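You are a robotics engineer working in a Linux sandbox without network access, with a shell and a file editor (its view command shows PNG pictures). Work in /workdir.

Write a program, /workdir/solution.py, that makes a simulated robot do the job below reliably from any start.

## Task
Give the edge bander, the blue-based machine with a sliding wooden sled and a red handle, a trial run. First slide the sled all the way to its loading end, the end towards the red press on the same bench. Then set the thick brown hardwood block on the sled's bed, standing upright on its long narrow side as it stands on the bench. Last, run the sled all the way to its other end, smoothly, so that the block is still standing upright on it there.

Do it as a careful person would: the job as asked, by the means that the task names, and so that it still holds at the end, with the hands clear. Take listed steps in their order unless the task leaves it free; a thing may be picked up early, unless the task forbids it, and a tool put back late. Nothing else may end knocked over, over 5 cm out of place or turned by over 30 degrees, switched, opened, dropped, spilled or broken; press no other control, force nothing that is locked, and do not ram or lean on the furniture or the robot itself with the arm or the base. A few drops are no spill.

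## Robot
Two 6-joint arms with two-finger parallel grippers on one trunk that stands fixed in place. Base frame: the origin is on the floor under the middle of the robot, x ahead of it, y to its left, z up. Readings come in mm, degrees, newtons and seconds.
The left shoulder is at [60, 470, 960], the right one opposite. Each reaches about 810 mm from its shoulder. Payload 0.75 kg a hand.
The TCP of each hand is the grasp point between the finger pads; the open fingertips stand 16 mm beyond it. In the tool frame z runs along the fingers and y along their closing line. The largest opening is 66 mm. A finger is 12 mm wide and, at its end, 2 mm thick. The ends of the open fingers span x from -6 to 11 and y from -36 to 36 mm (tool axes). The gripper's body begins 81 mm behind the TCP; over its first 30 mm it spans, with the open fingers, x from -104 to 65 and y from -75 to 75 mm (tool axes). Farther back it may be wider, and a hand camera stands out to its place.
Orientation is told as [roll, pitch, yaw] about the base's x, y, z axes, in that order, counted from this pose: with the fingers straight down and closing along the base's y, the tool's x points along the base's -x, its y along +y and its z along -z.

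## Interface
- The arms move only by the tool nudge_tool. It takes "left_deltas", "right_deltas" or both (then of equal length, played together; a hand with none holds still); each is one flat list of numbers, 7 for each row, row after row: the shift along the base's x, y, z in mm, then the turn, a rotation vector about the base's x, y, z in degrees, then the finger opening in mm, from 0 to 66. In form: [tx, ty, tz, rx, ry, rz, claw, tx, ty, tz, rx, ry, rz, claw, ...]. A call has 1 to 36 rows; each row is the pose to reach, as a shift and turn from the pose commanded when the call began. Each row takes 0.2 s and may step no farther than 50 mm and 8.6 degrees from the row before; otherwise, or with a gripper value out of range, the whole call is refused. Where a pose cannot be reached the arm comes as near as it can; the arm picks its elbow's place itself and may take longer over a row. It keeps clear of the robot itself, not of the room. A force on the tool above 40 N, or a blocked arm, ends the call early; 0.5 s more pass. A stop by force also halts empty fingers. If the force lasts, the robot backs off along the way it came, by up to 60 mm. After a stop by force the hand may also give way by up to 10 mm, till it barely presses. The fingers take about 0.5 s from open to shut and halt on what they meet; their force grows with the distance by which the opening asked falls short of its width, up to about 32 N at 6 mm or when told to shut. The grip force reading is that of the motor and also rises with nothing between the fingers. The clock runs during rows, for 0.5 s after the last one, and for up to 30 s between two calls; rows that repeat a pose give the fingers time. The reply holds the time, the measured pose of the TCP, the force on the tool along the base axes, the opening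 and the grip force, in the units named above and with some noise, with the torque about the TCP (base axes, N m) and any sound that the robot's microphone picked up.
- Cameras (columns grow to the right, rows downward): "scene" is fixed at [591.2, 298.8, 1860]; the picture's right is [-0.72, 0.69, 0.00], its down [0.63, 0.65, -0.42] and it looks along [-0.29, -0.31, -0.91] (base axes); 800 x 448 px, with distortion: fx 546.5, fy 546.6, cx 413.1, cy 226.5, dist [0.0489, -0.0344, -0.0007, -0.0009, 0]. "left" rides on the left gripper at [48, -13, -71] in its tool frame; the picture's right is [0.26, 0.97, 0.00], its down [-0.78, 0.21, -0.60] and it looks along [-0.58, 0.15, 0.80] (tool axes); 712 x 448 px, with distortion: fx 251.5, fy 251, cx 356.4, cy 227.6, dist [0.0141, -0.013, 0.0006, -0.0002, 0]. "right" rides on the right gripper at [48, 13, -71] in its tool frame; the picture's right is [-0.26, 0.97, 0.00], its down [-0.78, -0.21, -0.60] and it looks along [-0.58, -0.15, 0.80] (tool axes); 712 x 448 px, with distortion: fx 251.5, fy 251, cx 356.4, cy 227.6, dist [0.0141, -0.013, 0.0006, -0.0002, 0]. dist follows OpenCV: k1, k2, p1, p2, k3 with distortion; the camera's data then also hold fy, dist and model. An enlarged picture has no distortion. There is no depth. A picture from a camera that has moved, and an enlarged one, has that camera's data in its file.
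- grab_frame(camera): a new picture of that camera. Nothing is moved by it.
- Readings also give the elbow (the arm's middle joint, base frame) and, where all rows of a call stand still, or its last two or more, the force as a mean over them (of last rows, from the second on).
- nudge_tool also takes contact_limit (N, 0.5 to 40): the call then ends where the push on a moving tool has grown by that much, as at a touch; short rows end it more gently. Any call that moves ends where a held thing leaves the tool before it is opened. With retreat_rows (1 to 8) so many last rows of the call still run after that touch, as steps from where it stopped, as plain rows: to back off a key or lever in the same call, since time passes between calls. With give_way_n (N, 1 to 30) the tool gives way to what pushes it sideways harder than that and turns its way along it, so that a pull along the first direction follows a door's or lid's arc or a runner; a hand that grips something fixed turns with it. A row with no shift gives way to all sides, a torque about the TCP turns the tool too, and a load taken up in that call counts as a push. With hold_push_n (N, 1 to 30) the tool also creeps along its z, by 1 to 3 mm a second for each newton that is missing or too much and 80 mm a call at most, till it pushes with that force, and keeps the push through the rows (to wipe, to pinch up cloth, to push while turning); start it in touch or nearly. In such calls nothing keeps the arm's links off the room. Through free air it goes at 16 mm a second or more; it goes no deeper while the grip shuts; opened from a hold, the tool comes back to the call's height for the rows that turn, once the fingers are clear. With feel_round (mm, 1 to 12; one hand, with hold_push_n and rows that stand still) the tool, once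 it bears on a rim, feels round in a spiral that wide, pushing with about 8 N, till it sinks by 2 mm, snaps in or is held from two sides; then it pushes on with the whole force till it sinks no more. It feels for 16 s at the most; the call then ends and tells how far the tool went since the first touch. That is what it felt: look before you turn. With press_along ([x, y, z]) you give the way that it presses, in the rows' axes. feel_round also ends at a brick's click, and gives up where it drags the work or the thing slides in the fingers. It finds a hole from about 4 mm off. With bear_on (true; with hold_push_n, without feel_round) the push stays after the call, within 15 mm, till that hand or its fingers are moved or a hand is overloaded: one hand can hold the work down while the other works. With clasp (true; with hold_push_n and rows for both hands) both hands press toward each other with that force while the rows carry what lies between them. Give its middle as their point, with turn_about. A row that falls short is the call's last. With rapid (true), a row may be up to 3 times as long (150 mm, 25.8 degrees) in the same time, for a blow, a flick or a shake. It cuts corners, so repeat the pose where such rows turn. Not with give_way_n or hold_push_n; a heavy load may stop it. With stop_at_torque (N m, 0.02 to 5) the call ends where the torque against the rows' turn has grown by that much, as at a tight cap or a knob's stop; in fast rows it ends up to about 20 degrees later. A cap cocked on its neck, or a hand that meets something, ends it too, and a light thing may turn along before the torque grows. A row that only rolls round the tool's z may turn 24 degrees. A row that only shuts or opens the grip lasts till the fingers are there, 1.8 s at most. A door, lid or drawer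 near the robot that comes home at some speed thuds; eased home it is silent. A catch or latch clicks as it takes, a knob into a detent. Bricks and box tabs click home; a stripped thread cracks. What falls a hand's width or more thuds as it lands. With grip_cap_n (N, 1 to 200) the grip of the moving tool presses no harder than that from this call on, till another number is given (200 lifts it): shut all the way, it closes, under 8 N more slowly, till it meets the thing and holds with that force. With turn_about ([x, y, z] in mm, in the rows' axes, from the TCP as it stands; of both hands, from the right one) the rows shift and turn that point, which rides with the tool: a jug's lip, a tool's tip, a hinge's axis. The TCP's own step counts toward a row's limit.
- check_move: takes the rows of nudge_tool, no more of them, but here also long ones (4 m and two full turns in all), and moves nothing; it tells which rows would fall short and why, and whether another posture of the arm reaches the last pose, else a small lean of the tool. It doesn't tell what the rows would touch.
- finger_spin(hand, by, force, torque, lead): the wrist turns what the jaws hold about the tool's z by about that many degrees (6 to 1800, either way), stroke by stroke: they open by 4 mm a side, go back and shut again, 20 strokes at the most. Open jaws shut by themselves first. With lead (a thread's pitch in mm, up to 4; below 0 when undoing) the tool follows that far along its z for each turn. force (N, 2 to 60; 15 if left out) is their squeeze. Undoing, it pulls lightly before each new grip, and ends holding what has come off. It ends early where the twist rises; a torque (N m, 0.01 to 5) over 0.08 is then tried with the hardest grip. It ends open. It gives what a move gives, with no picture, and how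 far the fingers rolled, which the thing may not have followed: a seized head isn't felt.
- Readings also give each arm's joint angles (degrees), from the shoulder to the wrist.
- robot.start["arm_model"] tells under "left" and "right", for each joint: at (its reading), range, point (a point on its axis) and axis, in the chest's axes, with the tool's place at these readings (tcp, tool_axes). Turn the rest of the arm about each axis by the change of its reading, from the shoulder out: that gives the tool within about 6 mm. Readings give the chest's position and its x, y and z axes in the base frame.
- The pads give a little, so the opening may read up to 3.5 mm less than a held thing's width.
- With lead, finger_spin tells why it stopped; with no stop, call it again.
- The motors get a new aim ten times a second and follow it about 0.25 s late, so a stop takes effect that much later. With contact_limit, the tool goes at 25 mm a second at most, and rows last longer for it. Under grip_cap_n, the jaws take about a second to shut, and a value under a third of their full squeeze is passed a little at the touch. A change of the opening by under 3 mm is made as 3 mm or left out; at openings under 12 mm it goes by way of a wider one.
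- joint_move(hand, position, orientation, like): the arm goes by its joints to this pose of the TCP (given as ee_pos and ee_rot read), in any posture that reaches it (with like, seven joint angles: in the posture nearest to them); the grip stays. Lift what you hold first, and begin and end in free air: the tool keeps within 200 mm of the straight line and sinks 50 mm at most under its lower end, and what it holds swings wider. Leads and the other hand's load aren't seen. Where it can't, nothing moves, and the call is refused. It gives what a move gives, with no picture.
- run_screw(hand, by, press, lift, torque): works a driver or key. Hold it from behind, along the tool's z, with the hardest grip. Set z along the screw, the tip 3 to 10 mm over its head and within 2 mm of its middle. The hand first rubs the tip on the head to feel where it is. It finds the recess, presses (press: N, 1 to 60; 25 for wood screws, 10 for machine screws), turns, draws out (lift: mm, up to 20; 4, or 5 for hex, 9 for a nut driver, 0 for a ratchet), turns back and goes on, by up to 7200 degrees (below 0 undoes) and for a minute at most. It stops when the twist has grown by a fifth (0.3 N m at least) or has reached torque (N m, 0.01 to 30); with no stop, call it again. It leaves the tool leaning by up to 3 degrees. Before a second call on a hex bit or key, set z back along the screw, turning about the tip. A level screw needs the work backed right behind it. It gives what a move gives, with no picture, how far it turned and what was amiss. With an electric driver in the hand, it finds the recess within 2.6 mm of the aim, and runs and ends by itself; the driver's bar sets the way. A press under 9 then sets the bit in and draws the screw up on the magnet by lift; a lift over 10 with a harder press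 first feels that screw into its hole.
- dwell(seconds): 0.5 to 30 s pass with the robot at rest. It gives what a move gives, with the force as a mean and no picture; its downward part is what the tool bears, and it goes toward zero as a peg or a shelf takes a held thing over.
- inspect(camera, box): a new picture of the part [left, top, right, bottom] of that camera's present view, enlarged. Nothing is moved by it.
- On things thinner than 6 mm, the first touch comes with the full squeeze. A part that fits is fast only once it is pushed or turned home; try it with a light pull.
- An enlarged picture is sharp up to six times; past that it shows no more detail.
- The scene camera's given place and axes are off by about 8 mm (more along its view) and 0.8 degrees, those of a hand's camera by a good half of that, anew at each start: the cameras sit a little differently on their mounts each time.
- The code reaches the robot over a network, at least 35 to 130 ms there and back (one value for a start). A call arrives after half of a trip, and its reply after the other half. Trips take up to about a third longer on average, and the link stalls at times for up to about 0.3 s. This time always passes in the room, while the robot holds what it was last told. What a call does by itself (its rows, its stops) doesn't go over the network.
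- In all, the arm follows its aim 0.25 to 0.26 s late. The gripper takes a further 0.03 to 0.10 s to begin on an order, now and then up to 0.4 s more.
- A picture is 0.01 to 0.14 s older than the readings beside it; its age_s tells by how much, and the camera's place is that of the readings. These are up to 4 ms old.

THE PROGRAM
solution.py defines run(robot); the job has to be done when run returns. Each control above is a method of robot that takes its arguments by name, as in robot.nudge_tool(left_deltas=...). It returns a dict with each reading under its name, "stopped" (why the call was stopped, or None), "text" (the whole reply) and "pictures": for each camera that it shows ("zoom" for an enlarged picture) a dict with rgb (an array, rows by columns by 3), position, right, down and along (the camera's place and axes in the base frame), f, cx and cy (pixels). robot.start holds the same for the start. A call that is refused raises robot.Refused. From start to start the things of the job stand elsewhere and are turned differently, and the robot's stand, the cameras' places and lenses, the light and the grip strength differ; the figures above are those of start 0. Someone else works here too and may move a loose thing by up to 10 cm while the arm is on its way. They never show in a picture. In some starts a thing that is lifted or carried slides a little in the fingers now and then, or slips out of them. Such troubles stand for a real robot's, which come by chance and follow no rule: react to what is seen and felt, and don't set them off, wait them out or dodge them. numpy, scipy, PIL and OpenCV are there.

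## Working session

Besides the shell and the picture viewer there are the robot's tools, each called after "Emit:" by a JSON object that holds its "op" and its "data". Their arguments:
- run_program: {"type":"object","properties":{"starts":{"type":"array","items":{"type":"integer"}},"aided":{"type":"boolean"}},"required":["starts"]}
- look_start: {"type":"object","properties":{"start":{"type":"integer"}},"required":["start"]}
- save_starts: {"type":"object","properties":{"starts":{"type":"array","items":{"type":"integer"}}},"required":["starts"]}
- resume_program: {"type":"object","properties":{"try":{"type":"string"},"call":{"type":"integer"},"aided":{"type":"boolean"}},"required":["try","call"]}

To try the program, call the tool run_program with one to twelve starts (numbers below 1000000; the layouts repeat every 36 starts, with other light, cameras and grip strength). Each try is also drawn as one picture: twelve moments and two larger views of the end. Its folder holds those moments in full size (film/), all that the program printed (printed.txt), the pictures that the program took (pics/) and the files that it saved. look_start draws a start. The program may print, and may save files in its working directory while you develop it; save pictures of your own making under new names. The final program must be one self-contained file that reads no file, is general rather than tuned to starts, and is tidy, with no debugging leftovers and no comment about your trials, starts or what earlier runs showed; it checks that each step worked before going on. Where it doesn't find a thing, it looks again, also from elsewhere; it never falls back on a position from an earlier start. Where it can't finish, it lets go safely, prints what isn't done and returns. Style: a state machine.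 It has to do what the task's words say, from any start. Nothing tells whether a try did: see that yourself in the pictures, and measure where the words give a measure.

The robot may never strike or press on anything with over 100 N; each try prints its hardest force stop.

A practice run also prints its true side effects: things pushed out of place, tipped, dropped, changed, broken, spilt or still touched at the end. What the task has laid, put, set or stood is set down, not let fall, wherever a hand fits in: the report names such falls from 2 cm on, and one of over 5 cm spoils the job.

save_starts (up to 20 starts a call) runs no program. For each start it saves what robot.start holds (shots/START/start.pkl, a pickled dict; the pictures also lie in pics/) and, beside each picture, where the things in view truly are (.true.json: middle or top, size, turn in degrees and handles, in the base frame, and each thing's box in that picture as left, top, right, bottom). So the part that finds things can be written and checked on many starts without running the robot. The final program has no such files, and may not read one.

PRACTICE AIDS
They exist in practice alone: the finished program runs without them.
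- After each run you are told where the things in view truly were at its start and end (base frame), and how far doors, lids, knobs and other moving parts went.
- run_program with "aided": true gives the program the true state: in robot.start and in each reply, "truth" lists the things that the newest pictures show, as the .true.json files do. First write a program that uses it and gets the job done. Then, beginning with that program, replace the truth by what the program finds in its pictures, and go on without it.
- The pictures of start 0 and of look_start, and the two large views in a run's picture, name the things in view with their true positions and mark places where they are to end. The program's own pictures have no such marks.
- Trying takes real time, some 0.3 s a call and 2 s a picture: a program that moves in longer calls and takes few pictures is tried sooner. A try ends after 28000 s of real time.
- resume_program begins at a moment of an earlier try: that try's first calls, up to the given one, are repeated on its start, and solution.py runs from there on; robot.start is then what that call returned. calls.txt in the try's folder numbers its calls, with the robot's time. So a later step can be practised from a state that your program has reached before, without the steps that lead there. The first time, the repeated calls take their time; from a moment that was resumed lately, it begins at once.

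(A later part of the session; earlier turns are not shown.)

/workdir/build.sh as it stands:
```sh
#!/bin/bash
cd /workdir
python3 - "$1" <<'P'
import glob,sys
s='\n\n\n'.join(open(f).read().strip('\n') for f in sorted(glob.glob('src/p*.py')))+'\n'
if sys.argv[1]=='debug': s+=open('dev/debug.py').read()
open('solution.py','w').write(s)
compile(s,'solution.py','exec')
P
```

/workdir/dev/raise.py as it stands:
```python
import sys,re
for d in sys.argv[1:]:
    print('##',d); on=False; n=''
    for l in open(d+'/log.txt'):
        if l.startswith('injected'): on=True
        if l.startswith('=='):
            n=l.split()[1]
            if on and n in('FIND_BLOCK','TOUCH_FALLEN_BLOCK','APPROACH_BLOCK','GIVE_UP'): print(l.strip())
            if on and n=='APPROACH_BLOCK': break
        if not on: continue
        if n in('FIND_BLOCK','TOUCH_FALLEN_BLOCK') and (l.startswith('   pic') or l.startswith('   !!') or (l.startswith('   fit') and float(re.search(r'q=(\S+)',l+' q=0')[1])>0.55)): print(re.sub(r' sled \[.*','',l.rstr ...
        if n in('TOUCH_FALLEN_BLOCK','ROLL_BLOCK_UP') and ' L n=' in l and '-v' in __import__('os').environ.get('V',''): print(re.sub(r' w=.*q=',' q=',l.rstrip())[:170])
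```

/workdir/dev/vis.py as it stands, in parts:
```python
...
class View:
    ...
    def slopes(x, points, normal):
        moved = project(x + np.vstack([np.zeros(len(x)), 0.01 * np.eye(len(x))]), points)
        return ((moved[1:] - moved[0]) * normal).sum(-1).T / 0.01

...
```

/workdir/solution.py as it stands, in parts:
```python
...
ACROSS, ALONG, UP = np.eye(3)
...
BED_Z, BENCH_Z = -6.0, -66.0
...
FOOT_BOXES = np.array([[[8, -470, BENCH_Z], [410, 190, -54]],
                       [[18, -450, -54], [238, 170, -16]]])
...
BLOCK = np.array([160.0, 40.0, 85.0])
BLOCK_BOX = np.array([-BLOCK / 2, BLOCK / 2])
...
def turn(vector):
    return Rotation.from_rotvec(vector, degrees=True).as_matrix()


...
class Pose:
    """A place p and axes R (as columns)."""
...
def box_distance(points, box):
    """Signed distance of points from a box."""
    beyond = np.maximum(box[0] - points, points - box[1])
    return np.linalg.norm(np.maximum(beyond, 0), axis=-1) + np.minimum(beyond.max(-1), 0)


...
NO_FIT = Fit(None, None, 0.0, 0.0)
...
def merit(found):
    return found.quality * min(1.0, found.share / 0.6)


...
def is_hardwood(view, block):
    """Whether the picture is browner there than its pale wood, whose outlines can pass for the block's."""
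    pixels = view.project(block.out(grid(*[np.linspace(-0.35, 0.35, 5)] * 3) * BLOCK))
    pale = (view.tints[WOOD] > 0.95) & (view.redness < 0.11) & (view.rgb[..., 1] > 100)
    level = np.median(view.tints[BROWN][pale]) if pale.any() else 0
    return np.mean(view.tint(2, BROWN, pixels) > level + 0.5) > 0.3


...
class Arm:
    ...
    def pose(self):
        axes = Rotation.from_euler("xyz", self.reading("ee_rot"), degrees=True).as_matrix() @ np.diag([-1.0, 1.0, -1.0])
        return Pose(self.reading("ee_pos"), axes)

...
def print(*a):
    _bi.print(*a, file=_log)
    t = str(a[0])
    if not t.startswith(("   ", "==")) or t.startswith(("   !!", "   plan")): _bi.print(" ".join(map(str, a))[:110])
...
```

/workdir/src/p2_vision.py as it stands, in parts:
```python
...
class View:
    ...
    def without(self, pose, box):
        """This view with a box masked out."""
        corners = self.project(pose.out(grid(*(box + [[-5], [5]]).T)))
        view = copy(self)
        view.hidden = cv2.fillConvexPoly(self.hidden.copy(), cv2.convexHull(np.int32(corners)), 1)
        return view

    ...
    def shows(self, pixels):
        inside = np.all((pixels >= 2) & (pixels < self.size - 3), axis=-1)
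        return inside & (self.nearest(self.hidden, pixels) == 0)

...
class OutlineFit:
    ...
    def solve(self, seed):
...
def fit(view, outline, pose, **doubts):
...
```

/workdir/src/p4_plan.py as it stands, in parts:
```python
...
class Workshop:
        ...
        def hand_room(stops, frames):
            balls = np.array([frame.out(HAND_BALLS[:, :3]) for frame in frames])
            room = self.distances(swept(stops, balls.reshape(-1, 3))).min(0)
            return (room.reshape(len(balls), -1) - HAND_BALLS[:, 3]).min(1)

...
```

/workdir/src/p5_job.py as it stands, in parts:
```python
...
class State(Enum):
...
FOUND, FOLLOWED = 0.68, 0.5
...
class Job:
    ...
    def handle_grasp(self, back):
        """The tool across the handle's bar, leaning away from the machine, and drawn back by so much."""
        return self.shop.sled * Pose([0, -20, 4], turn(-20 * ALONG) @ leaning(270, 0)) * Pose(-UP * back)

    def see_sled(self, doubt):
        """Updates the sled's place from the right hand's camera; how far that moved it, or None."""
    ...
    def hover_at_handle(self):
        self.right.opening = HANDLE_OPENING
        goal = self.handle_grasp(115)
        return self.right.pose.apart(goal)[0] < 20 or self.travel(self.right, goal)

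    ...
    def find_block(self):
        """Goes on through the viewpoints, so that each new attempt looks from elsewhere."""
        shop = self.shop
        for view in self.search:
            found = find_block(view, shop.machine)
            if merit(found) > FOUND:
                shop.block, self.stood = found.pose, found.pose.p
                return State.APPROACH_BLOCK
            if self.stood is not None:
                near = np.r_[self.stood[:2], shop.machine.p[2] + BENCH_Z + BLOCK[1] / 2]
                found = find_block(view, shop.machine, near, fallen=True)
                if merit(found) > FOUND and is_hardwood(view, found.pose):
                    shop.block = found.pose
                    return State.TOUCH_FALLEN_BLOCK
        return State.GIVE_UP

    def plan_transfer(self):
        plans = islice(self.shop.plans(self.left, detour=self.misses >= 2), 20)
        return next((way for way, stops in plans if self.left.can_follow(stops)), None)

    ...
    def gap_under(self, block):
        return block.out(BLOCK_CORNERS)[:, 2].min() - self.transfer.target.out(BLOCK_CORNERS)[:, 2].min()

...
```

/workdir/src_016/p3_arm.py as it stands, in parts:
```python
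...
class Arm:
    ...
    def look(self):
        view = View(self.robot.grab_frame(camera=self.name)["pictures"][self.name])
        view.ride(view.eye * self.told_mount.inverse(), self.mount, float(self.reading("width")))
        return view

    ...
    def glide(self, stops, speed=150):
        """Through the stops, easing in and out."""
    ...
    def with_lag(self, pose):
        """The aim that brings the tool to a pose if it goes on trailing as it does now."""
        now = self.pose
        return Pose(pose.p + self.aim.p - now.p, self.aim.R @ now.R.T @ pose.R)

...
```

```bash
cd /workdir && cat src/p3_arm.py src/p4_plan.py; V=-v python3 dev/raise.py runs/035_start28 | head -70
```

```text
# ---------------------------------------------------------------- arms

# The hand as balls in the tool's frame (x, y, z, radius): fingers, rail, camera, bracket, wrist.
HAND_BALLS = np.vstack([
    [[x, side * y, z, r] for side in (1, -1) for x, y, z, r in (
        (4, 34, 12, 5), (2, 40, -20, 15), (0, 48, -55, 24), (0, 45, -98, 28), (55, 14, -81, 14),
        (20, 70, -86, 6), (-20, 70, -86, 6), (20, 70, -110, 6), (-20, 70, -110, 6))],
    [[0, 0, -105, 24], [-45, 0, -103, 22], [-80, 0, -103, 26], [0, 0, -150, 40], [0, 0, -200, 42]]])
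# The robot's own table and shoulder posts, in the chest's frame.
BODY_BOXES = np.array([[[-200, -570, -150], [190, 570, -70]],
                       [[-10, 400, -70], [130, 540, 40]], [[-10, -540, -70], [130, -400, 40]]])
ROW_TIME, MOST_ROWS = 0.2, 34
MM_PER_DEGREE = 4.6
REACH_RESERVE, EASY_REACH = 15.0, 45.0


def leaning(toward, lean):
    """Tool axes with the camera's side towards an azimuth, and the wrist leaning that way."""
    return turn(UP * toward) @ turn(ALONG * lean) @ np.diag([1.0, -1.0, -1.0])


class Path:
    """Straight legs through poses. Turning counts as length too."""

    def __init__(self, stops):
        self.stops = stops
        legs = [a.apart(b) for a, b in zip(stops, stops[1:])]
        self.marks = np.cumsum([0] + [max(mm, degrees * MM_PER_DEGREE, 1e-3) for mm, degrees in legs])
        self.length = self.marks[-1]

    def at(self, length):
        leg = min(np.searchsorted(self.marks, length, "right"), len(self.stops) - 1) - 1
        return self.stops[leg].toward(self.stops[leg + 1], (length - self.marks[leg]) / np.diff(self.marks)[leg])

    def samples(self, spacing):
        return [self.at(length) for length in np.union1d(np.arange(0, self.length, spacing), self.marks)]


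class Kinematics:
    """An arm's joints, after the robot's own model."""

    def __init__(self, model, chest):
        self.real = np.linalg.norm(model["axis"], axis=1) > 0.5
        self.rest, self.range = np.array(model["at"])[self.real], np.array(model["range"])[self.real]
        self.axes, self.points = unit(model["axis"])[self.real] @ chest.R.T, chest.out(model["point"])[self.real]
        self.tool = chest * Pose(model["tcp"], Rotation.from_matrix(np.transpose(model["tool_axes"])).as_matrix())
        self.shoulder, elbow, wrist = self.points[[1, 2, 4]]
        self.span = np.linalg.norm(elbow - self.shoulder) + np.linalg.norm(wrist - elbow)
        self.wrist = self.tool.into(wrist)

    def forward(self, angles):
        """The tool, and a point on and the direction of each joint's axis."""
        R, p, points, axes = np.eye(3), np.zeros(3), [], []
        for axis, point, angle in zip(self.axes, self.points, np.radians(angles - self.rest)):
            points.append(R @ point + p)
            axes.append(R @ axis)
            R = R @ cv2.Rodrigues(axis * angle)[0]
            p = points[-1] - R @ point
        return Pose(p, R) * self.tool, np.array(points), np.array(axes)

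    def reserve(self, pose):
        """How much farther the arm could stretch."""
        return self.span - np.linalg.norm(pose.out(self.wrist) - self.shoulder)

    def solve(self, pose, angles):
        """The joint angles for a pose, from nearby ones; None where it is out of reach."""
        for _ in range(25):
            tool, points, axes = self.forward(angles)
            miss = np.r_[pose.p - tool.p, 200 * cv2.Rodrigues(pose.R @ tool.R.T)[0].ravel()]
            if np.linalg.norm(miss) < 1.5:
                return angles
            slopes = np.vstack([np.cross(axes, tool.p - points).T, 200 * axes.T])
            change = np.degrees(slopes.T @ np.linalg.solve(slopes @ slopes.T + 25 * np.eye(6), miss))
            angles = np.clip(angles + change * min(1, 20 / np.abs(change).max()), self.range[:, 0] + 3, self.range[:, 1] - 3)
        return None

    def balls(self, angles):
        """Hand and forearm as balls in the base frame."""
        tool, points, _ = self.forward(angles)
        forearm = np.linspace(points[4], points[2], 6)[1:]
        return np.vstack([np.c_[tool.out(HAND_BALLS[:, :3]), HAND_BALLS[:, 3]], np.c_[forearm, np.full(5, 38)]])


class Arm:
    """One arm with its camera. Its aim is the commanded pose, which the soft joints trail."""

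    def __init__(self, robot, name, readings):
        self.robot, self.name, self.readings = robot, name, readings
        self.chest = Pose(readings["chest position"], np.transpose(readings["chest axes"]))
        self.joints = Kinematics(readings["arm_model"][name], self.chest)
        self.aim, self.opening = self.pose, OPEN
        view = View(readings["pictures"][name])
        self.told_mount = self.pose.inverse() * view.eye
        fingers = fit(view, finger_outline, self.pose, eye_shift=5, eye_turn=0.5)
        self.mount = self.pose.inverse() * fingers.eye if merit(fingers) > 0.6 else self.told_mount

    def reading(self, what):
        return np.array(self.readings[f"{self.name}_{what}"], float)

    @property
    def pose(self):
        axes = Rotation.from_euler("xyz", self.reading("ee_rot"), degrees=True).as_matrix() @ np.diag([-1.0, 1.0, -1.0])
        return Pose(self.reading("ee_pos"), axes)

    @property
    def angles(self):
        return self.reading("joint angles")[self.joints.real]

    def look(self):
        view = View(self.robot.grab_frame(camera=self.name)["pictures"][self.name])
        view.ride(view.eye * self.told_mount.inverse(), self.mount, float(self.reading("width")))
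        return view

    def viewpoint(self, target, side, rise, distance, lean):
        """The tool pose that puts the camera at this azimuth, elevation and distance from the target."""
        axes = leaning(side, lean)
        axes = turn(UP * (side - azimuth(-axes @ self.mount.R[:, 2]))) @ axes
        eye = target + distance * (np.cos(np.radians(rise)) * heading(side) + np.sin(np.radians(rise)) * UP)
        return Pose(eye - axes @ self.mount.p, axes)

    def rows(self, poses):
        rows = [np.zeros(7)]
        for pose in poses:
            short = turn_vector(pose.R @ self.aim.R.T)
            way_round = min(short, short - 360 * unit(short), key=lambda way: np.linalg.norm(way - rows[-1][3:6]))
            rows.append(np.r_[pose.p - self.aim.p, way_round, self.opening])
        return {f"{self.name}_deltas": np.concatenate(rows[1:]).tolist()}

    def play(self, poses):
        """One row for each pose; False where the arm was stopped or fell short."""
        reply = self.robot.nudge_tool(**self.rows(poses))
        self.readings.update(reply)
        mm, degrees = self.pose.apart(poses[-1])
        arrived = not reply["stopped"] and mm < 40 and degrees < 10
        self.aim = poses[-1] if arrived else self.pose
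        return arrived

    def can_follow(self, stops):
        poses = Path([self.aim] + stops)
        poses = poses.samples(max(40, poses.length / (MOST_ROWS - len(stops))))[1:]
        return "would fall short" not in self.robot.check_move(**self.rows(poses))["text"]

    def glide(self, stops, speed=150):
        """Through the stops, easing in and out."""
        path, step = Path([self.aim] + stops), speed * ROW_TIME
        calls = int(np.ceil(path.length / min(step * (MOST_ROWS - 3), 120 * MM_PER_DEGREE)))
        count = int(np.ceil(path.length / calls / step)) + 3
        pace = np.minimum(1, np.minimum(np.arange(count) + 0.5, count - 0.5 - np.arange(count)) / 3)
        parts = np.r_[np.cumsum(pace) / pace.sum(), 1]
        return all(self.play([path.at(path.length * (call + part) / calls) for part in parts]) for call in range(calls))

    def with_lag(self, pose):
        """The aim that brings the tool to a pose if it goes on trailing as it does now."""
        now = self.pose
        return Pose(pose.p + self.aim.p - now.p, self.aim.R @ now.R.T @ pose.R)

    def settle(self, pose, within=4, speed=40):
        for _ in range(3):
            mm, degrees = self.pose.apart(pose)
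            if mm < within and degrees < 3:
                break
            if not self.glide([self.with_lag(pose)], speed):
                return False
        return True

    def rise_to(self, height):
        """Straight up; a little more is asked for, as a rising arm trails low."""
        for extra in (12, 3, 3):
            short = height - self.pose.p[2]
            if short > 5 and not self.glide([self.aim.shifted(UP * (short + extra))], 70):
                return False
        return True

    def creep(self, way, most):
        """Small steps until the tool stalls against something; False if it went on by the most."""
        trail = [self.pose.p @ way]
        while trail[-1] - trail[0] < most:
            if not self.play([self.aim.shifted(way * mm) for mm in (1, 2, 3, 3)]):
                return True
            trail.append(self.pose.p @ way)
            force = self.reading("contact_force")
            pressing = np.linalg.norm(force) > 30 and force @ way < -20 and trail[-1] - trail[-2] < 1
            if pressing or len(trail) > 3 and trail[-1] - trail[-4] < 4:
                return True
        return False

    def set_fingers(self, opening):
        """Opens or shuts on the spot; the width that is then read."""
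        self.opening = opening
        self.play([self.aim] * 4)
        return float(self.reading("width"))

# ---------------------------------------------------------------- planning

CARRY_GAP = 60.0
BLOCK_ROOM = 8.0
ROLL_FROM, ROLL_TO = -11.5, 26.0
BLOCK_POINTS = grid(np.linspace(-1, 1, 7), (-1, 1), (-1, 0, 1)) * BLOCK / 2
# Places in the machine's frame, as (x, y, yaw of the block's end that the wrist leans to).
BED_PLACES = ((106, 10, 90), (102, 20, 90), (106, 18, 98))
REGRIP_PLACES = ((-15, 285, 90), (-15, 285, 270))
# Spots beside the machine where the carried block may turn.
GATES = ((20, 290), (-25, 220), (-45, 180), (60, 190))

# block: where it stands; grip: the tool in its frame; carry: its poses in the air; target: where it is set.
Transfer = namedtuple("Transfer", "block grip carry target")


def grip_on_block(offset, depth, lean):
    return Pose([offset, 0, BLOCK[2] / 2 - depth], leaning(0, lean))


def rolling_edge(block, stood):
    """The frame for rolling a fallen block up: on its lower edge next to where it stood, with x towards there."""
    way = block.R[:, 2] * np.copysign(1, block.R[:, 2] @ (stood - block.p))
    return standing(block.p + way * BLOCK[2] / 2 - block.R[:, 1] * BLOCK[1] / 2, azimuth(way))


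class Roll:
    """The hand's poses in that frame, with its camera in front (facing 0) or behind (180)."""

    def __init__(self, facing, lean):
        axes, self.lean = leaning(facing, 0), lean
        self.heel = min(FINGER_EDGE[1:3] * [1, 0, 1], key=lambda corner: axes[0] @ corner)
        self.look = Pose(np.array([-BLOCK[2] / 2, 0, 110]) + 40 * heading(facing), axes)
        self.away = Pose([ROLL_TO + 30, 0, 130], axes)

    def at(self, x, z):
        """With the fingertips' rear corner there; the hand leans the more the farther it has come."""
        axes = turn(ALONG * np.interp(x, (ROLL_FROM, ROLL_TO), (0, self.lean))) @ self.look.R
        return Pose([x, 0, z] - axes @ self.heel, axes)


def swept(stops, points):
    """Points that ride with a pose, all along its way through the stops."""
    poses = Path(stops).samples(20)
    return points @ np.array([pose.R.T for pose in poses]) + np.array([pose.p for pose in poses])[:, None]


class Workshop:
    """Where things are known to be, and clear ways among them."""

    def __init__(self, chest):
        self.chest = chest
        self.machine = self.sled = self.press = self.block = None

    def obstacles(self):
        things = ((self.chest, BODY_BOXES), (self.machine, [*FOOT_BOXES, *TOWER_BOXES]),
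                  (self.sled, [*SLED_BOXES, HANDLE_BOX]), (self.press, PRESS_BOXES))
        return [(pose, np.array(boxes)) for pose, boxes in things if pose]

    def distances(self, points, with_block=False):
        """Of each point from the nearest thing, leaving out the bench."""
        obstacles = self.obstacles() + [(self.block, [BLOCK_BOX])] * bool(with_block and self.block)
        least = np.full(points.shape[:-1], np.inf)
        for pose, boxes in obstacles:
            local = pose.into(points)
            for box in boxes:
                least = np.minimum(least, box_distance(local, box))
        return least

    def arm_room(self, arm, stops, angles, with_block=False):
        """The arm's least distance from anything on its way through the stops, and its last angles."""
        balls = []
        for pose in Path(stops).samples(30)[1:]:
            angles = arm.joints.solve(pose, angles)
            if angles is None:
                return -np.inf, None
            balls.append(arm.joints.balls(angles))
        balls = np.concatenate(balls)
        over_bench = balls[:, 2] - self.machine.p[2] - BENCH_Z if self.machine else np.inf
        return (np.minimum(over_bench, self.distances(balls[:, :3], with_block)) - balls[:, 3]).min(), angles

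    def route(self, arm, goal):
        """The stops of a clear way for the empty hand, straight or over the top; None if there is none."""
        here, best, most = arm.pose, None, 5.0
        ways = [[goal]]
        for rise in (0, 60, 120):
            height = max(here.p[2], goal.p[2]) + rise
            first, second = (pose.shifted(UP * (height - pose.p[2])) for pose in (here, goal))
            middle = Pose((first.p + second.p) / 2, leaning(180, 10))
            ways += [[first, second, goal], [first, middle, second, goal]]
        for way in ways:
            room = self.arm_room(arm, [here] + way, arm.angles, with_block=True)[0]
            if room > most + 3 * bool(best):
                best, most = way, room
            if most > 35:
                break
        return best

    def places(self, spots, floor):
        return [self.machine * standing([x, y, floor + BLOCK[2] / 2], yaw) for x, y, yaw in spots]

    def approach(self, block, grip):
        """The tool's poses for a first look, a last look and the grasp."""
        sunk = max(0, 24 - grip.R[2] @ CAMERA)
        last_look = Pose([grip.p[0] + 30 + sunk, 0, BLOCK[2] / 2 + 38 + sunk], grip.R)
        on_bench = self.machine.into(block.p)[2] < BED_Z
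        first_look = Pose([55, 0, 165], leaning(0, 10)) if on_bench else last_look.shifted(ACROSS * 30)
        return block * first_look, block * last_look, block * grip

    def carries(self, block, target):
        """Ways for the block through the air: up, then across, turning where there is room and as the wrist can."""
        height = max(block.p[2], target.p[2]) + CARRY_GAP
        halfway = turn(UP * np.mean([azimuth(pose.R[:, 0]) % 360 for pose in (block, target)]))
        first, last = (Pose([*pose.p[:2], height], pose.R) for pose in (block, target))
        for spot in (block.p, target.p, *(self.machine.out([*gate, 0]) for gate in GATES)):
            gate = np.r_[spot[:2], height]
            yield [first, Pose((first.p + gate) / 2, halfway), Pose(gate, last.R), last]
            yield [first, Pose(gate, first.R), Pose(gate, halfway), Pose(gate, last.R), last]

    def options(self, arm, block, target, grips):
        """Transfers to one target, each with its cost and the least room that it leaves the hand."""
        def reserve(grip):
            return min(map(arm.joints.reserve, (*self.approach(block, grip), target.shifted(UP * CARRY_GAP) * grip)))

        def hand_room(stops, frames):
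            balls = np.array([frame.out(HAND_BALLS[:, :3]) for frame in frames])
            room = self.distances(swept(stops, balls.reshape(-1, 3))).min(0)
            return (room.reshape(len(balls), -1) - HAND_BALLS[:, 3]).min(1)

        grips = [grip for grip in grips if reserve(grip) > REACH_RESERVE]
        picking = [hand_room(self.approach(block, grip), [Pose([0, 0, 0])])[0] for grip in grips]
        strains = [0.3 * (180 - tilt_of(grip) + grip.p[0]) + 1.2 * grip.p[2] - 0.6 * min(reserve(grip), EASY_REACH)
                   for grip in grips]
        for carry in self.carries(block, target) if grips else ():
            load = self.distances(swept(carry, BLOCK_POINTS)).min()
            if load < min(BLOCK_ROOM, self.distances(carry[0].out(BLOCK_POINTS)).min() - 1):
                continue
            path = Path(carry)
            places = self.machine.into([pose.p for pose in path.samples(20)])
            # A carry is the better the shorter it is, and the farther from the bench's front edge.
            hazard = 0.02 * path.length + 0.015 * np.maximum(-places[:, 0], 0).sum()
            for grip, strain, hand in zip(grips, strains, np.minimum(picking, hand_room([block, *carry, target], grips))):
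                yield strain + hazard - min(hand, 30) - min(load, 22), hand, Transfer(block, grip, carry, target)

    def transfers(self, arm, targets, grips, margin):
        """Clear ways to take the block with one of the grips and set it on one of the targets, the best first."""
        options = [(cost + 3 * rank, end, way) for end, (rank, target) in product((0, 180), enumerate(targets))
                   for cost, hand, way in self.options(arm, self.block * standing([0, 0, 0], end), target, grips)
                   if hand >= margin]
        tried = Counter()
        for _, end, way in sorted(options, key=lambda option: option[0]):
            tried[end, way.grip] += 1
            if tried[end, way.grip] > 5:
                continue
            stops = self.approach(way.block, way.grip)
            arrival = [Pose(stops[0].p, leaning(180, 10)), stops[0]]
            work = [*stops, *(pose * way.grip for pose in (*way.carry, way.target))]
            angles = self.arm_room(arm, [arm.pose, *arrival], arm.angles)[1]
            if angles is not None and self.arm_room(arm, work, angles)[0] >= margin - 2:
                yield way, arrival + work[1:]

    def plans(self, arm, detour):
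        """Straight to the bed where the hand has room for the lean that this needs, else to a free spot first."""
        kinds = [(self.places(BED_PLACES, BED_Z), [grip_on_block(15, 26, lean) for lean in range(10, 70, 5)])]
        spots = self.places(REGRIP_PLACES, BENCH_Z)
        if np.linalg.norm(spots[0].p - self.block.p) > 20 or abs(spots[0].R[:, 0] @ self.block.R[:, 0]) < 0.95:
            grips = [grip_on_block(*kind) for kind in product((15, 35), (26, 16), range(0, 70, 12))]
            kinds.insert(0 if detour else 1, (spots, grips))
        for margin, (targets, grips) in product((18, 8), kinds):
            yield from self.transfers(arm, targets, grips, margin)

    def roll(self, arm, edge):
        """A way to roll the fallen block over that edge for which the arm has room and reach, or None."""
        for lean, facing in product((24, 17), (180, 0)):
            roll = Roll(facing, lean)
            stops = [edge * stop for stop in (roll.look, roll.at(ROLL_FROM, BLOCK[1]), roll.at(ROLL_TO, 30),
                                              roll.at(ROLL_TO, 12), roll.away)]
            angles = self.arm_room(arm, [arm.pose, Pose(stops[0].p, leaning(180, 10)), stops[0]], arm.angles)[1]
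            if angles is not None and self.arm_room(arm, stops, angles)[0] > 5:
                return roll
        return None
## runs/035_start28
   pic 10scene TRUE block [439.0, 336.0, 892.0] yaw 161.0 tilt 0
== FIND_BLOCK t=78.6
   pic 13scene TRUE block [439.0, 336.0, 892.0] yaw 161.0 tilt 0
   fit block [<genexpr>] q=1.00 sh=1.00 p=[440.7 333.3 886.9] yaw=161.1 tilt=0.0 d=[ 3.  -0.6 -6. ] eye=[0. 0. 0.]
   fit block [<genexpr>] q=1.00 sh=1.00 p=[440.7 333.3 886.9] yaw=161.1 tilt=0.0 d=[ 2.9 -0.8 -6. ] eye=[0. 0. 0.]
   fit block [<genexpr>] q=0.66 sh=0.48 p=[ 410.5 -578.5  893.4] yaw=-0.2 tilt=0.0 d=[36.8 -0.4  0.5] eye=[0. 0. 0.]
   pic 14scene TRUE block [457.0, 395.0, 870.0] yaw 164.0 tilt 90
== FIND_BLOCK t=120.0
   pic 17scene TRUE block [457.0, 395.0, 870.0] yaw 164.0 tilt 90
   fit block [<genexpr>] q=1.00 sh=1.00 p=[458.3 390.8 868.3] yaw=163.6 tilt=86.5 d=[ 2.7  2.6 -2.1] eye=[0. 0. 0.]
   fit block [<genexpr>] q=1.00 sh=1.00 p=[458.3 390.7 868.4] yaw=163.6 tilt=86.5 d=[ 2.9  2.7 -2.1] eye=[0. 0. 0.]
   fit block [<genexpr>] q=1.00 sh=1.00 p=[458.3 390.8 868.3] yaw=163.6 tilt=86.5 d=[ 2.7  2.8 -2.1] eye=[0. 0. 0.]
== TOUCH_FALLEN_BLOCK t=120.0
   t=145.1 L n=16 p=[443.5 355.9 954.9] lag=[-4.   2.3 -0.9] r=[ 0.   0.7 -0.6] F=[-15.4   5.9  -1.7] q=[16 11 96  0 74 89]
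   pic 18left TRUE block [457.0, 395.0, 870.0] yaw 164.0 tilt 90
   fit block [see_block] q=1.00 sh=0.73 p=[467.  399.5 869.7] yaw=154.9 tilt=85.9 d=[8.7 8.7 1.4] eye=[-1.7  1.1  0. ]
   t=147.6 L n=8 p=[457.5 368.6 920.9] lag=[-0.5 -1.2  2.2] r=[-0.2  0.1 -0.4] F=[ 4.6 -2.2  6.1] q=[14 14 98  0 67 79]
   t=149.2 L n=5 p=[455.2 371.3 917.5] lag=[ 0.6 -2.   2. ] r=[-0.3 -0.1 -0.2] F=[ 1.8 -0.7  4.1] q=[14 14 99  0 66 79]
   t=151.1 L n=7 p=[456.9 372.4 913.4] lag=[ 3.5 -1.8 12.6] r=[ 0.1 -1.5  0. ] F=[ 5.7 -4.4 19.7] q=[ 14  14 100  -1  64  79]
   t=152.5 L n=4 p=[458.2 372.1 912.9] lag=[ 4.8 -2.1 15.1] r=[ 0.  -2.  -0.1] F=[ 7.1 -4.3 22.7] q=[ 14  14 100  -1  64  80]
   t=153.8 L n=4 p=[458.7 372.4 912.7] lag=[ 5.3 -1.8 17.9] r=[ 0.1 -2.4  0. ] F=[ 6.1 -5.1 26.3] q=[ 14  14 100  -1  63  80]
   t=155.2 L n=4 p=[459.5 372.3 912.3] lag=[ 6.1 -1.9 20.5] r=[ 0.2 -2.8  0. ] F=[ 5.8 -6.9 28.8] q=[ 14  14 101  -1  63  80]
   t=156.2 L n=2 p=[461.3 373.2 910.8] lag=[10.1  3.5 22.3] r=[ 0.2 -3.2  0.1] F=[ 9.1 -2.7 31.6] q=[ 14  14 101  -2  62  80]
   t=157.2 L n=2 p=[460.8 373.2 910.8] lag=[11.4  7.4 20.4] r=[ 1.  -3.7 -0.3] F=[12.6 -1.5 29.7] q=[ 15  14 101  -2  62  80]
   t=158.1 L n=2 p=[460.3 373.  910.9] lag=[12.9 11.4 18.5] r=[ 0.9 -3.7 -0.5] F=[13.8  3.8 25.2] q=[ 15  14 102  -2  62  80]
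   t=159.1 L n=2 p=[454.8 366.4 905.9] lag=[ 9.4  9.1 11.7] r=[ 0.2 -2.3 -0.8] F=[13.2  4.6 15.9] q=[ 15  14 102  -1  62  80]
   t=160.0 L n=2 p=[452.5 360.5 907. ] lag=[ 9.6  8.6 11.8] r=[ 0.1 -1.7 -0.8] F=[17.2  3.5 19.1] q=[ 18  14 102  -6  62  84]
   t=161.0 L n=2 p=[449.8 352.2 908.1] lag=[ 9.3  5.4 12.8] r=[-0.4 -1.7 -0.7] F=[16.7  0.6 19. ] q=[ 20  14 102  -8  62  88]
   t=162.1 L n=2 p=[443.4 338.3 906.9] lag=[ 5.5 -3.1 12.6] r=[-1.  -1.6 -0.6] F=[11.7 -5.9 18.7] q=[ 24  14 103 -11  62  94]
   t=163.2 L n=2 p=[440.3 329.4 906.1] lag=[ 4.9 -6.6 14.9] r=[-1.7 -1.9 -0.7] F=[ 4.9 -6.5 17.7] q=[ 28  14 104 -19  62 102]
   t=164.2 L n=2 p=[435.5 328.8 894.2] lag=[ 1.8 -3.7  6.2] r=[-0.6 -0.4 -0.9] F=[ 3.2 -1.6  7.4] q=[ 29  15 104 -19  62 102]
   t=166.6 L n=9 p=[435.7 335.2 873. ] lag=[-0.1 -1.8  3.8] r=[-0.2  0.2 -0.7] F=[ 0.2 -1.8  6.3] q=[ 28  17 106 -20  59 103]
   t=170.5 L n=17 p=[423.8 311.3 970.9] lag=[ -1.8  -0.5 -15.4] r=[ 1.   2.1 -0.5] F=[-0.2 -0.6 -9.2] q=[24 11 93  0 78 88]
== FIND_BLOCK t=173.9
   pic 21scene TRUE block [460.0, 405.0, 870.0] yaw 161.0 tilt 90
   fit block [<genexpr>] q=1.00 sh=1.00 p=[461.4 400.8 868.6] yaw=161.1 tilt=86.6 d=[-0.1  0.7 -1.9] eye=[0. 0. 0.]
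   fit block [<genexpr>] q=1.00 sh=1.00 p=[461.4 400.8 868.5] yaw=161.1 tilt=86.6 d=[-0.2  0.7 -1.9] eye=[0. 0. 0.]
   fit block [<genexpr>] q=1.00 sh=1.00 p=[461.  400.4 869.8] yaw=160.7 tilt=86.1 d=[-0.6  0.4 -0.6] eye=[0. 0. 0.]
== TOUCH_FALLEN_BLOCK t=173.9
   t=196.4 L n=15 p=[445.  366.9 954.9] lag=[-3.8  2.7 -1.2] r=[-0.   0.9 -0.5] F=[-14.7   5.   -1.1] q=[15 11 96  0 74 85]
   pic 22left TRUE block [460.0, 405.0, 870.0] yaw 161.0 tilt 90
   fit block [see_block] q=1.00 sh=0.73 p=[469.2 410.  869.7] yaw=152.1 tilt=86.0 d=[7.8 9.2 1.2] eye=[-1.6  1.1  0. ]
   t=199.0 L n=8 p=[458.  378.9 921.7] lag=[-0.6 -1.7  2.7] r=[-0.3  0.2 -0.4] F=[-3.2 -0.4  3.8] q=[13 14 99  0 67 75]
   t=200.6 L n=5 p=[455.1 383.1 916.6] lag=[-0.3 -2.   1.5] r=[-0.4  0.  -0.3] F=[ 4.6 -2.9  6.2] q=[ 12  14 100   0  66  74]
   t=202.5 L n=7 p=[458.4 384.1 914. ] lag=[ 3.3 -1.2 12.6] r=[-0.1 -1.4  0.1] F=[ 2.2 -4.4 19.3] q=[ 12  14 100  -1  64  75]
   t=203.9 L n=4 p=[459.9 384.1 913.2] lag=[ 4.8 -1.2 14.8] r=[ 0.1 -1.9  0.2] F=[ 4.  -4.5 24.8] q=[ 12  14 101  -1  64  76]
   t=205.2 L n=4 p=[460.5 384.2 912.9] lag=[ 5.4 -1.1 17.5] r=[ 0.1 -2.3  0.3] F=[ 5.5 -5.9 26.6] q=[ 13  14 101  -1  63  76]
   t=206.6 L n=4 p=[461.4 384.4 912.7] lag=[ 6.3 -0.9 20.3] r=[ 0.2 -2.6  0.4] F=[ 3.9 -5.2 28.6] q=[ 13  14 101  -1  63  76]
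   t=207.6 L n=2 p=[462.7 384.3 911.8] lag=[ 9.8  3.1 22.6] r=[ 0.6 -3.2  0.7] F=[ 9.1 -1.8 32.2] q=[ 13  14 101  -2  62  76]
   t=208.5 L n=2 p=[461.9 384.3 911.9] lag=[11.2  7.1 20.7] r=[ 0.8 -3.4  0.3] F=[13.3 -0.8 28.6] q=[ 13  14 101  -2  62  76]
   t=209.5 L n=2 p=[461.1 384.9 911.9] lag=[12.5 11.8 18.8] r=[ 0.9 -3.3 -0.2] F=[14.1  5.  24.7] q=[ 13  13 102  -2  62  76]
   t=210.4 L n=2 p=[460.8 384.9 911.8] lag=[14.4 15.8 16.7] r=[ 1.2 -3.3 -0.3] F=[16.7  9.4 21.4] q=[ 13  13 102  -2  62  76]
   t=211.4 L n=2 p=[457.3 380.7 911.7] lag=[13.1 15.7 14.7] r=[ 1.1 -3.  -0.2] F=[12.6  9.  20.4] q=[ 14  13 102  -2  62  76]
   t=212.4 L n=2 p=[448.2 365.7 906.1] lag=[6.5 5.6 7.8] r=[-0.1 -0.9 -0.2] F=[11.1  3.3 16.7] q=[ 16  13 103  -3  62  79]
   t=213.3 L n=2 p=[445.1 350.6 907.5] lag=[ 6.7 -3.3 10.5] r=[-1.1 -1.2 -0.6] F=[16.5 -7.  18.3] q=[ 22  13 104 -11  61  89]
   t=214.3 L n=2 p=[441.8 342.  906.6] lag=[ 6.2 -6.6 12.4] r=[-1.6 -1.5 -0.7] F=[ 8.9 -5.8 16.5] q=[ 26  13 105 -18  61  96]
   t=215.3 L n=2 p=[436.3 340.4 899.2] lag=[ 2.7 -4.5  8.2] r=[-1.  -0.6 -0.8] F=[ 2.9 -3.4 10.1] q=[ 27  14 106 -19  60  98]
   t=217.8 L n=10 p=[435.5 347.1 874.1] lag=[-0.5 -2.3  3.1] r=[-0.1  0.2 -0.6] F=[ 0.5 -1.8  6. ] q=[ 26  16 108 -20  57  99]
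   t=221.8 L n=17 p=[422.2 323.5 973.3] lag=[ -1.3  -0.9 -13.4] r=[ 0.8  2.2 -0.6] F=[-2.2 -0.1 -9.1] q=[22 10 95  0 78 84]
== FIND_BLOCK t=225.2
   pic 25scene TRUE block [463.0, 413.0, 870.0] yaw 158.0 tilt 90
   fit block [<genexpr>] q=0.66 sh=0.48 p=[ 410.4 -578.5  893.4] yaw=-0.2 tilt=0.0 d=[36.7 -0.4  0.5] eye=[0. 0. 0.]
   fit block [<genexpr>] q=1.00 sh=1.00 p=[464.5 408.8 868.4] yaw=158.6 tilt=87.2 d=[ 2.9  2.6 -2. ] eye=[0. 0. 0.]
   fit block [<genexpr>] q=1.00 sh=1.00 p=[464.5 408.8 868.4] yaw=158.6 tilt=87.1 d=[ 3.1  2.7 -2. ] eye=[0. 0. 0.]
   fit block [<genexpr>] q=1.00 sh=1.00 p=[464.5 408.8 868.4] yaw=158.6 tilt=87.2 d=[ 3.   2.8 -2.1] eye=[0. 0. 0.]
== TOUCH_FALLEN_BLOCK t=225.2
   t=249.9 L n=22 p=[475.9 445.6 955.2] lag=[-3.6 -1.4 -1.1] r=[ 0.3  1.4 -0.4] F=[-12.    0.3  -0.5] q=[   4   14   91    0   76 -108]
   pic 26left TRUE block [463.0, 413.0, 870.0] yaw 158.0 tilt 90
   fit block [see_block] q=0.79 sh=0.82 p=[461.  421.5 864.3] yaw=149.9 tilt=86.0 d=[-3.5 12.7 -4. ] eye=[-2.8  0.4 -0. ]
```

```bash
cd /workdir && python3 - <<'P'
s=open('src/p5_job.py').read()
old=s[s.index('        for view in self.search:\n'):s.index('    def plan_transfer')]
new='''        for view in self.search:
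            upright, fallen = find_block(view, shop.machine), NO_FIT
            if self.stood is not None and merit(upright) < 0.9:
                near = np.r_[self.stood[:2], shop.machine.p[2] + BENCH_Z + BLOCK[1] / 2]
                fallen = find_block(view, shop.machine, near, fallen=True)
            if merit(fallen) > max(FOUND, merit(upright) + 0.1) and is_hardwood(view, fallen.pose):
                shop.block = fallen.pose
                return State.TOUCH_FALLEN_BLOCK
            if merit(upright) > FOUND:
                shop.block, self.stood = upright.pose, upright.pose.p
                return State.APPROACH_BLOCK
        return State.GIVE_UP

'''
s=s.replace(old,new)
open('src/p5_job.py','w').write(s)
P
./build.sh; awk 'length>120 {print FILENAME": "FNR": "length": "$0}' src/p*.py; python3 -m pyflakes solution.py 2>&1 | head; python3 - <<'P'
import ast,re,collections
s=open('/workdir/solution.py').read()
t=ast.parse(s)
names=set()
for n in ast.walk(t):
    if isinstance(n,(ast.FunctionDef,ast.ClassDef)): names.add(n.name)
    if isinstance(n,ast.Name) and isinstance(n.ctx,ast.Store): names.add(n.id)
    if isinstance(n,ast.Attribute) and isinstance(n.ctx,ast.Store): names.add(n.attr)
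    if isinstance(n,ast.alias): names.add(n.asname or n.name)
print([n for n in names if len(re.findall(r'\b'+re.escape(n)+r'\b',s))<2 and n.upper() not in s])
P
```

```text
src/p2_vision.py: 27: 121:         self.tints = np.stack([over_green / 0.45, over_blue / 0.35, brown, -over_blue / 0.35, -log[..., 1] / 0.8, slate])
src/p2_vision.py: 245: 124:                 change = np.linalg.solve(slopes.T @ (slopes * weight[:, None]) + one, slopes.T @ (weight * offsets) - state)
src/p2_vision.py: 329: 129:     inside = box_distance(local[:, :2], FOOT_BOXES[0, :, :2]) > 0 if near is None else np.linalg.norm(cells - near, axis=1) < 150
src/p3_arm.py: 75: 125:             angles = np.clip(angles + change * min(1, 20 / np.abs(change).max()), self.range[:, 0] + 3, self.range[:, 1] - 3)
src/p4_plan.py: 143: 122:             for grip, strain, hand in zip(grips, strains, np.minimum(picking, hand_room([block, *carry, target], grips))):
src/p5_job.py: 166: 126:         if not self.hover_at_handle() or not arm.glide([arm.with_lag(self.handle_grasp(55))], 60) or self.see_sled(5) is None:
src/p5_job.py: 214: 128:         for look, doubts in ((self.right.look, dict(eye_turn=3.5, eye_shift=3)), (self.scene, dict(eye_shift=3, eye_turn=0.3))):
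src/p5_job.py: 393: 125:             arm.glide([Pose(arm.aim.p + shift + UP * max(0, 35 - self.gap_under(block)), turn(-UP * swing) @ arm.aim.R)], 40)
python3.13: No module named pyflakes
['__mul__']
```

```bash
cd /workdir && python3 - <<'P'
def sub(f,a,b):
    s=open(f).read(); assert s.count(a)==1,(f,a); open(f,'w').write(s.replace(a,b))
sub('src/p2_vision.py','''        self.tints = np.stack([over_green / 0.45, over_blue / 0.35, brown, -over_blue / 0.35, -log[..., 1] / 0.8, slate])
''','''        red, wood, dark = over_green / 0.45, over_blue / 0.35, -log[..., 1] / 0.8
        self.tints = np.stack([red, wood, brown, -wood, dark, slate])
''')
sub('src/p2_vision.py','''                change = np.linalg.solve(slopes.T @ (slopes * weight[:, None]) + one, slopes.T @ (weight * offsets) - state)
''','''                weighted = slopes.T * weight
                change = np.linalg.solve(weighted @ slopes + one, weighted @ offsets - state)
''')
sub('src/p2_vision.py','''    inside = box_distance(local[:, :2], FOOT_BOXES[0, :, :2]) > 0 if near is None else np.linalg.norm(cells - near, axis=1) < 150
    usable = view.shows(pixels) & inside
''','''    beside = box_distance(local[:, :2], FOOT_BOXES[0, :, :2]) > 0
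    usable = view.shows(pixels) & (beside if near is None else np.linalg.norm(cells - near, axis=1) < 150)
''')
sub('src/p3_arm.py','''            angles = np.clip(angles + change * min(1, 20 / np.abs(change).max()), self.range[:, 0] + 3, self.range[:, 1] - 3)
''','''            angles = np.clip(angles + change * min(1, 20 / np.abs(change).max()), *(self.range + [3, -3]).T)
''')
sub('src/p4_plan.py','''            for grip, strain, hand in zip(grips, strains, np.minimum(picking, hand_room([block, *carry, target], grips))):
''','''            rooms = np.minimum(picking, hand_room([block, *carry, target], grips))
            for grip, strain, hand in zip(grips, strains, rooms):
''')
sub('src/p5_job.py','''        if not self.hover_at_handle() or not arm.glide([arm.with_lag(self.handle_grasp(55))], 60) or self.see_sled(5) is None:
''','''        close = self.hover_at_handle() and arm.glide([arm.with_lag(self.handle_grasp(55))], 60)
        if not close or self.see_sled(5) is None:
''')
sub('src/p5_job.py','''        for look, doubts in ((self.right.look, dict(eye_turn=3.5, eye_shift=3)), (self.scene, dict(eye_shift=3, eye_turn=0.3))):
            view = look()
            sled = fit(view.without(block, BLOCK_BOX), sled_outline, self.shop.sled, **doubts)
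''','''        for look, doubt in ((self.right.look, 3.5), (self.scene, 0.3)):
            view = look()
            sled = fit(view.without(block, BLOCK_BOX), sled_outline, self.shop.sled, eye_shift=3, eye_turn=doubt)
''')
sub('src/p5_job.py','''            arm.glide([Pose(arm.aim.p + shift + UP * max(0, 35 - self.gap_under(block)), turn(-UP * swing) @ arm.aim.R)], 40)
''','''            rise = UP * max(0, 35 - self.gap_under(block))
            arm.glide([Pose(arm.aim.p + shift + rise, turn(-UP * swing) @ arm.aim.R)], 40)
''')
P
./build.sh; awk 'length>120' solution.py; grep -n "print(" solution.py; grep -n -i "debug\|trial\|start[0-9 ]" solution.py | head -20; wc -l solution.py; cp solution.py dev/clean_036.py; rm -rf src_036; cp -r src src_036
```

```text
958:                print("A call was refused:", refusal)
960:        print("Not done: " + "; ".join(STEPS[self.steps_done:]) + "." if self.steps_done < len(STEPS) else "Done.")
1:"""Trial run of the edge bander: sled to the loading end, block onto its bed, sled to the far end.
1069:        way, start = side * shop.machine.R[:, 1], arm.pose.p
1244:        for height in np.linspace(start, start + rise, 1 + round(rise / CARRY_GAP))[1:]:
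1378 solution.py
```

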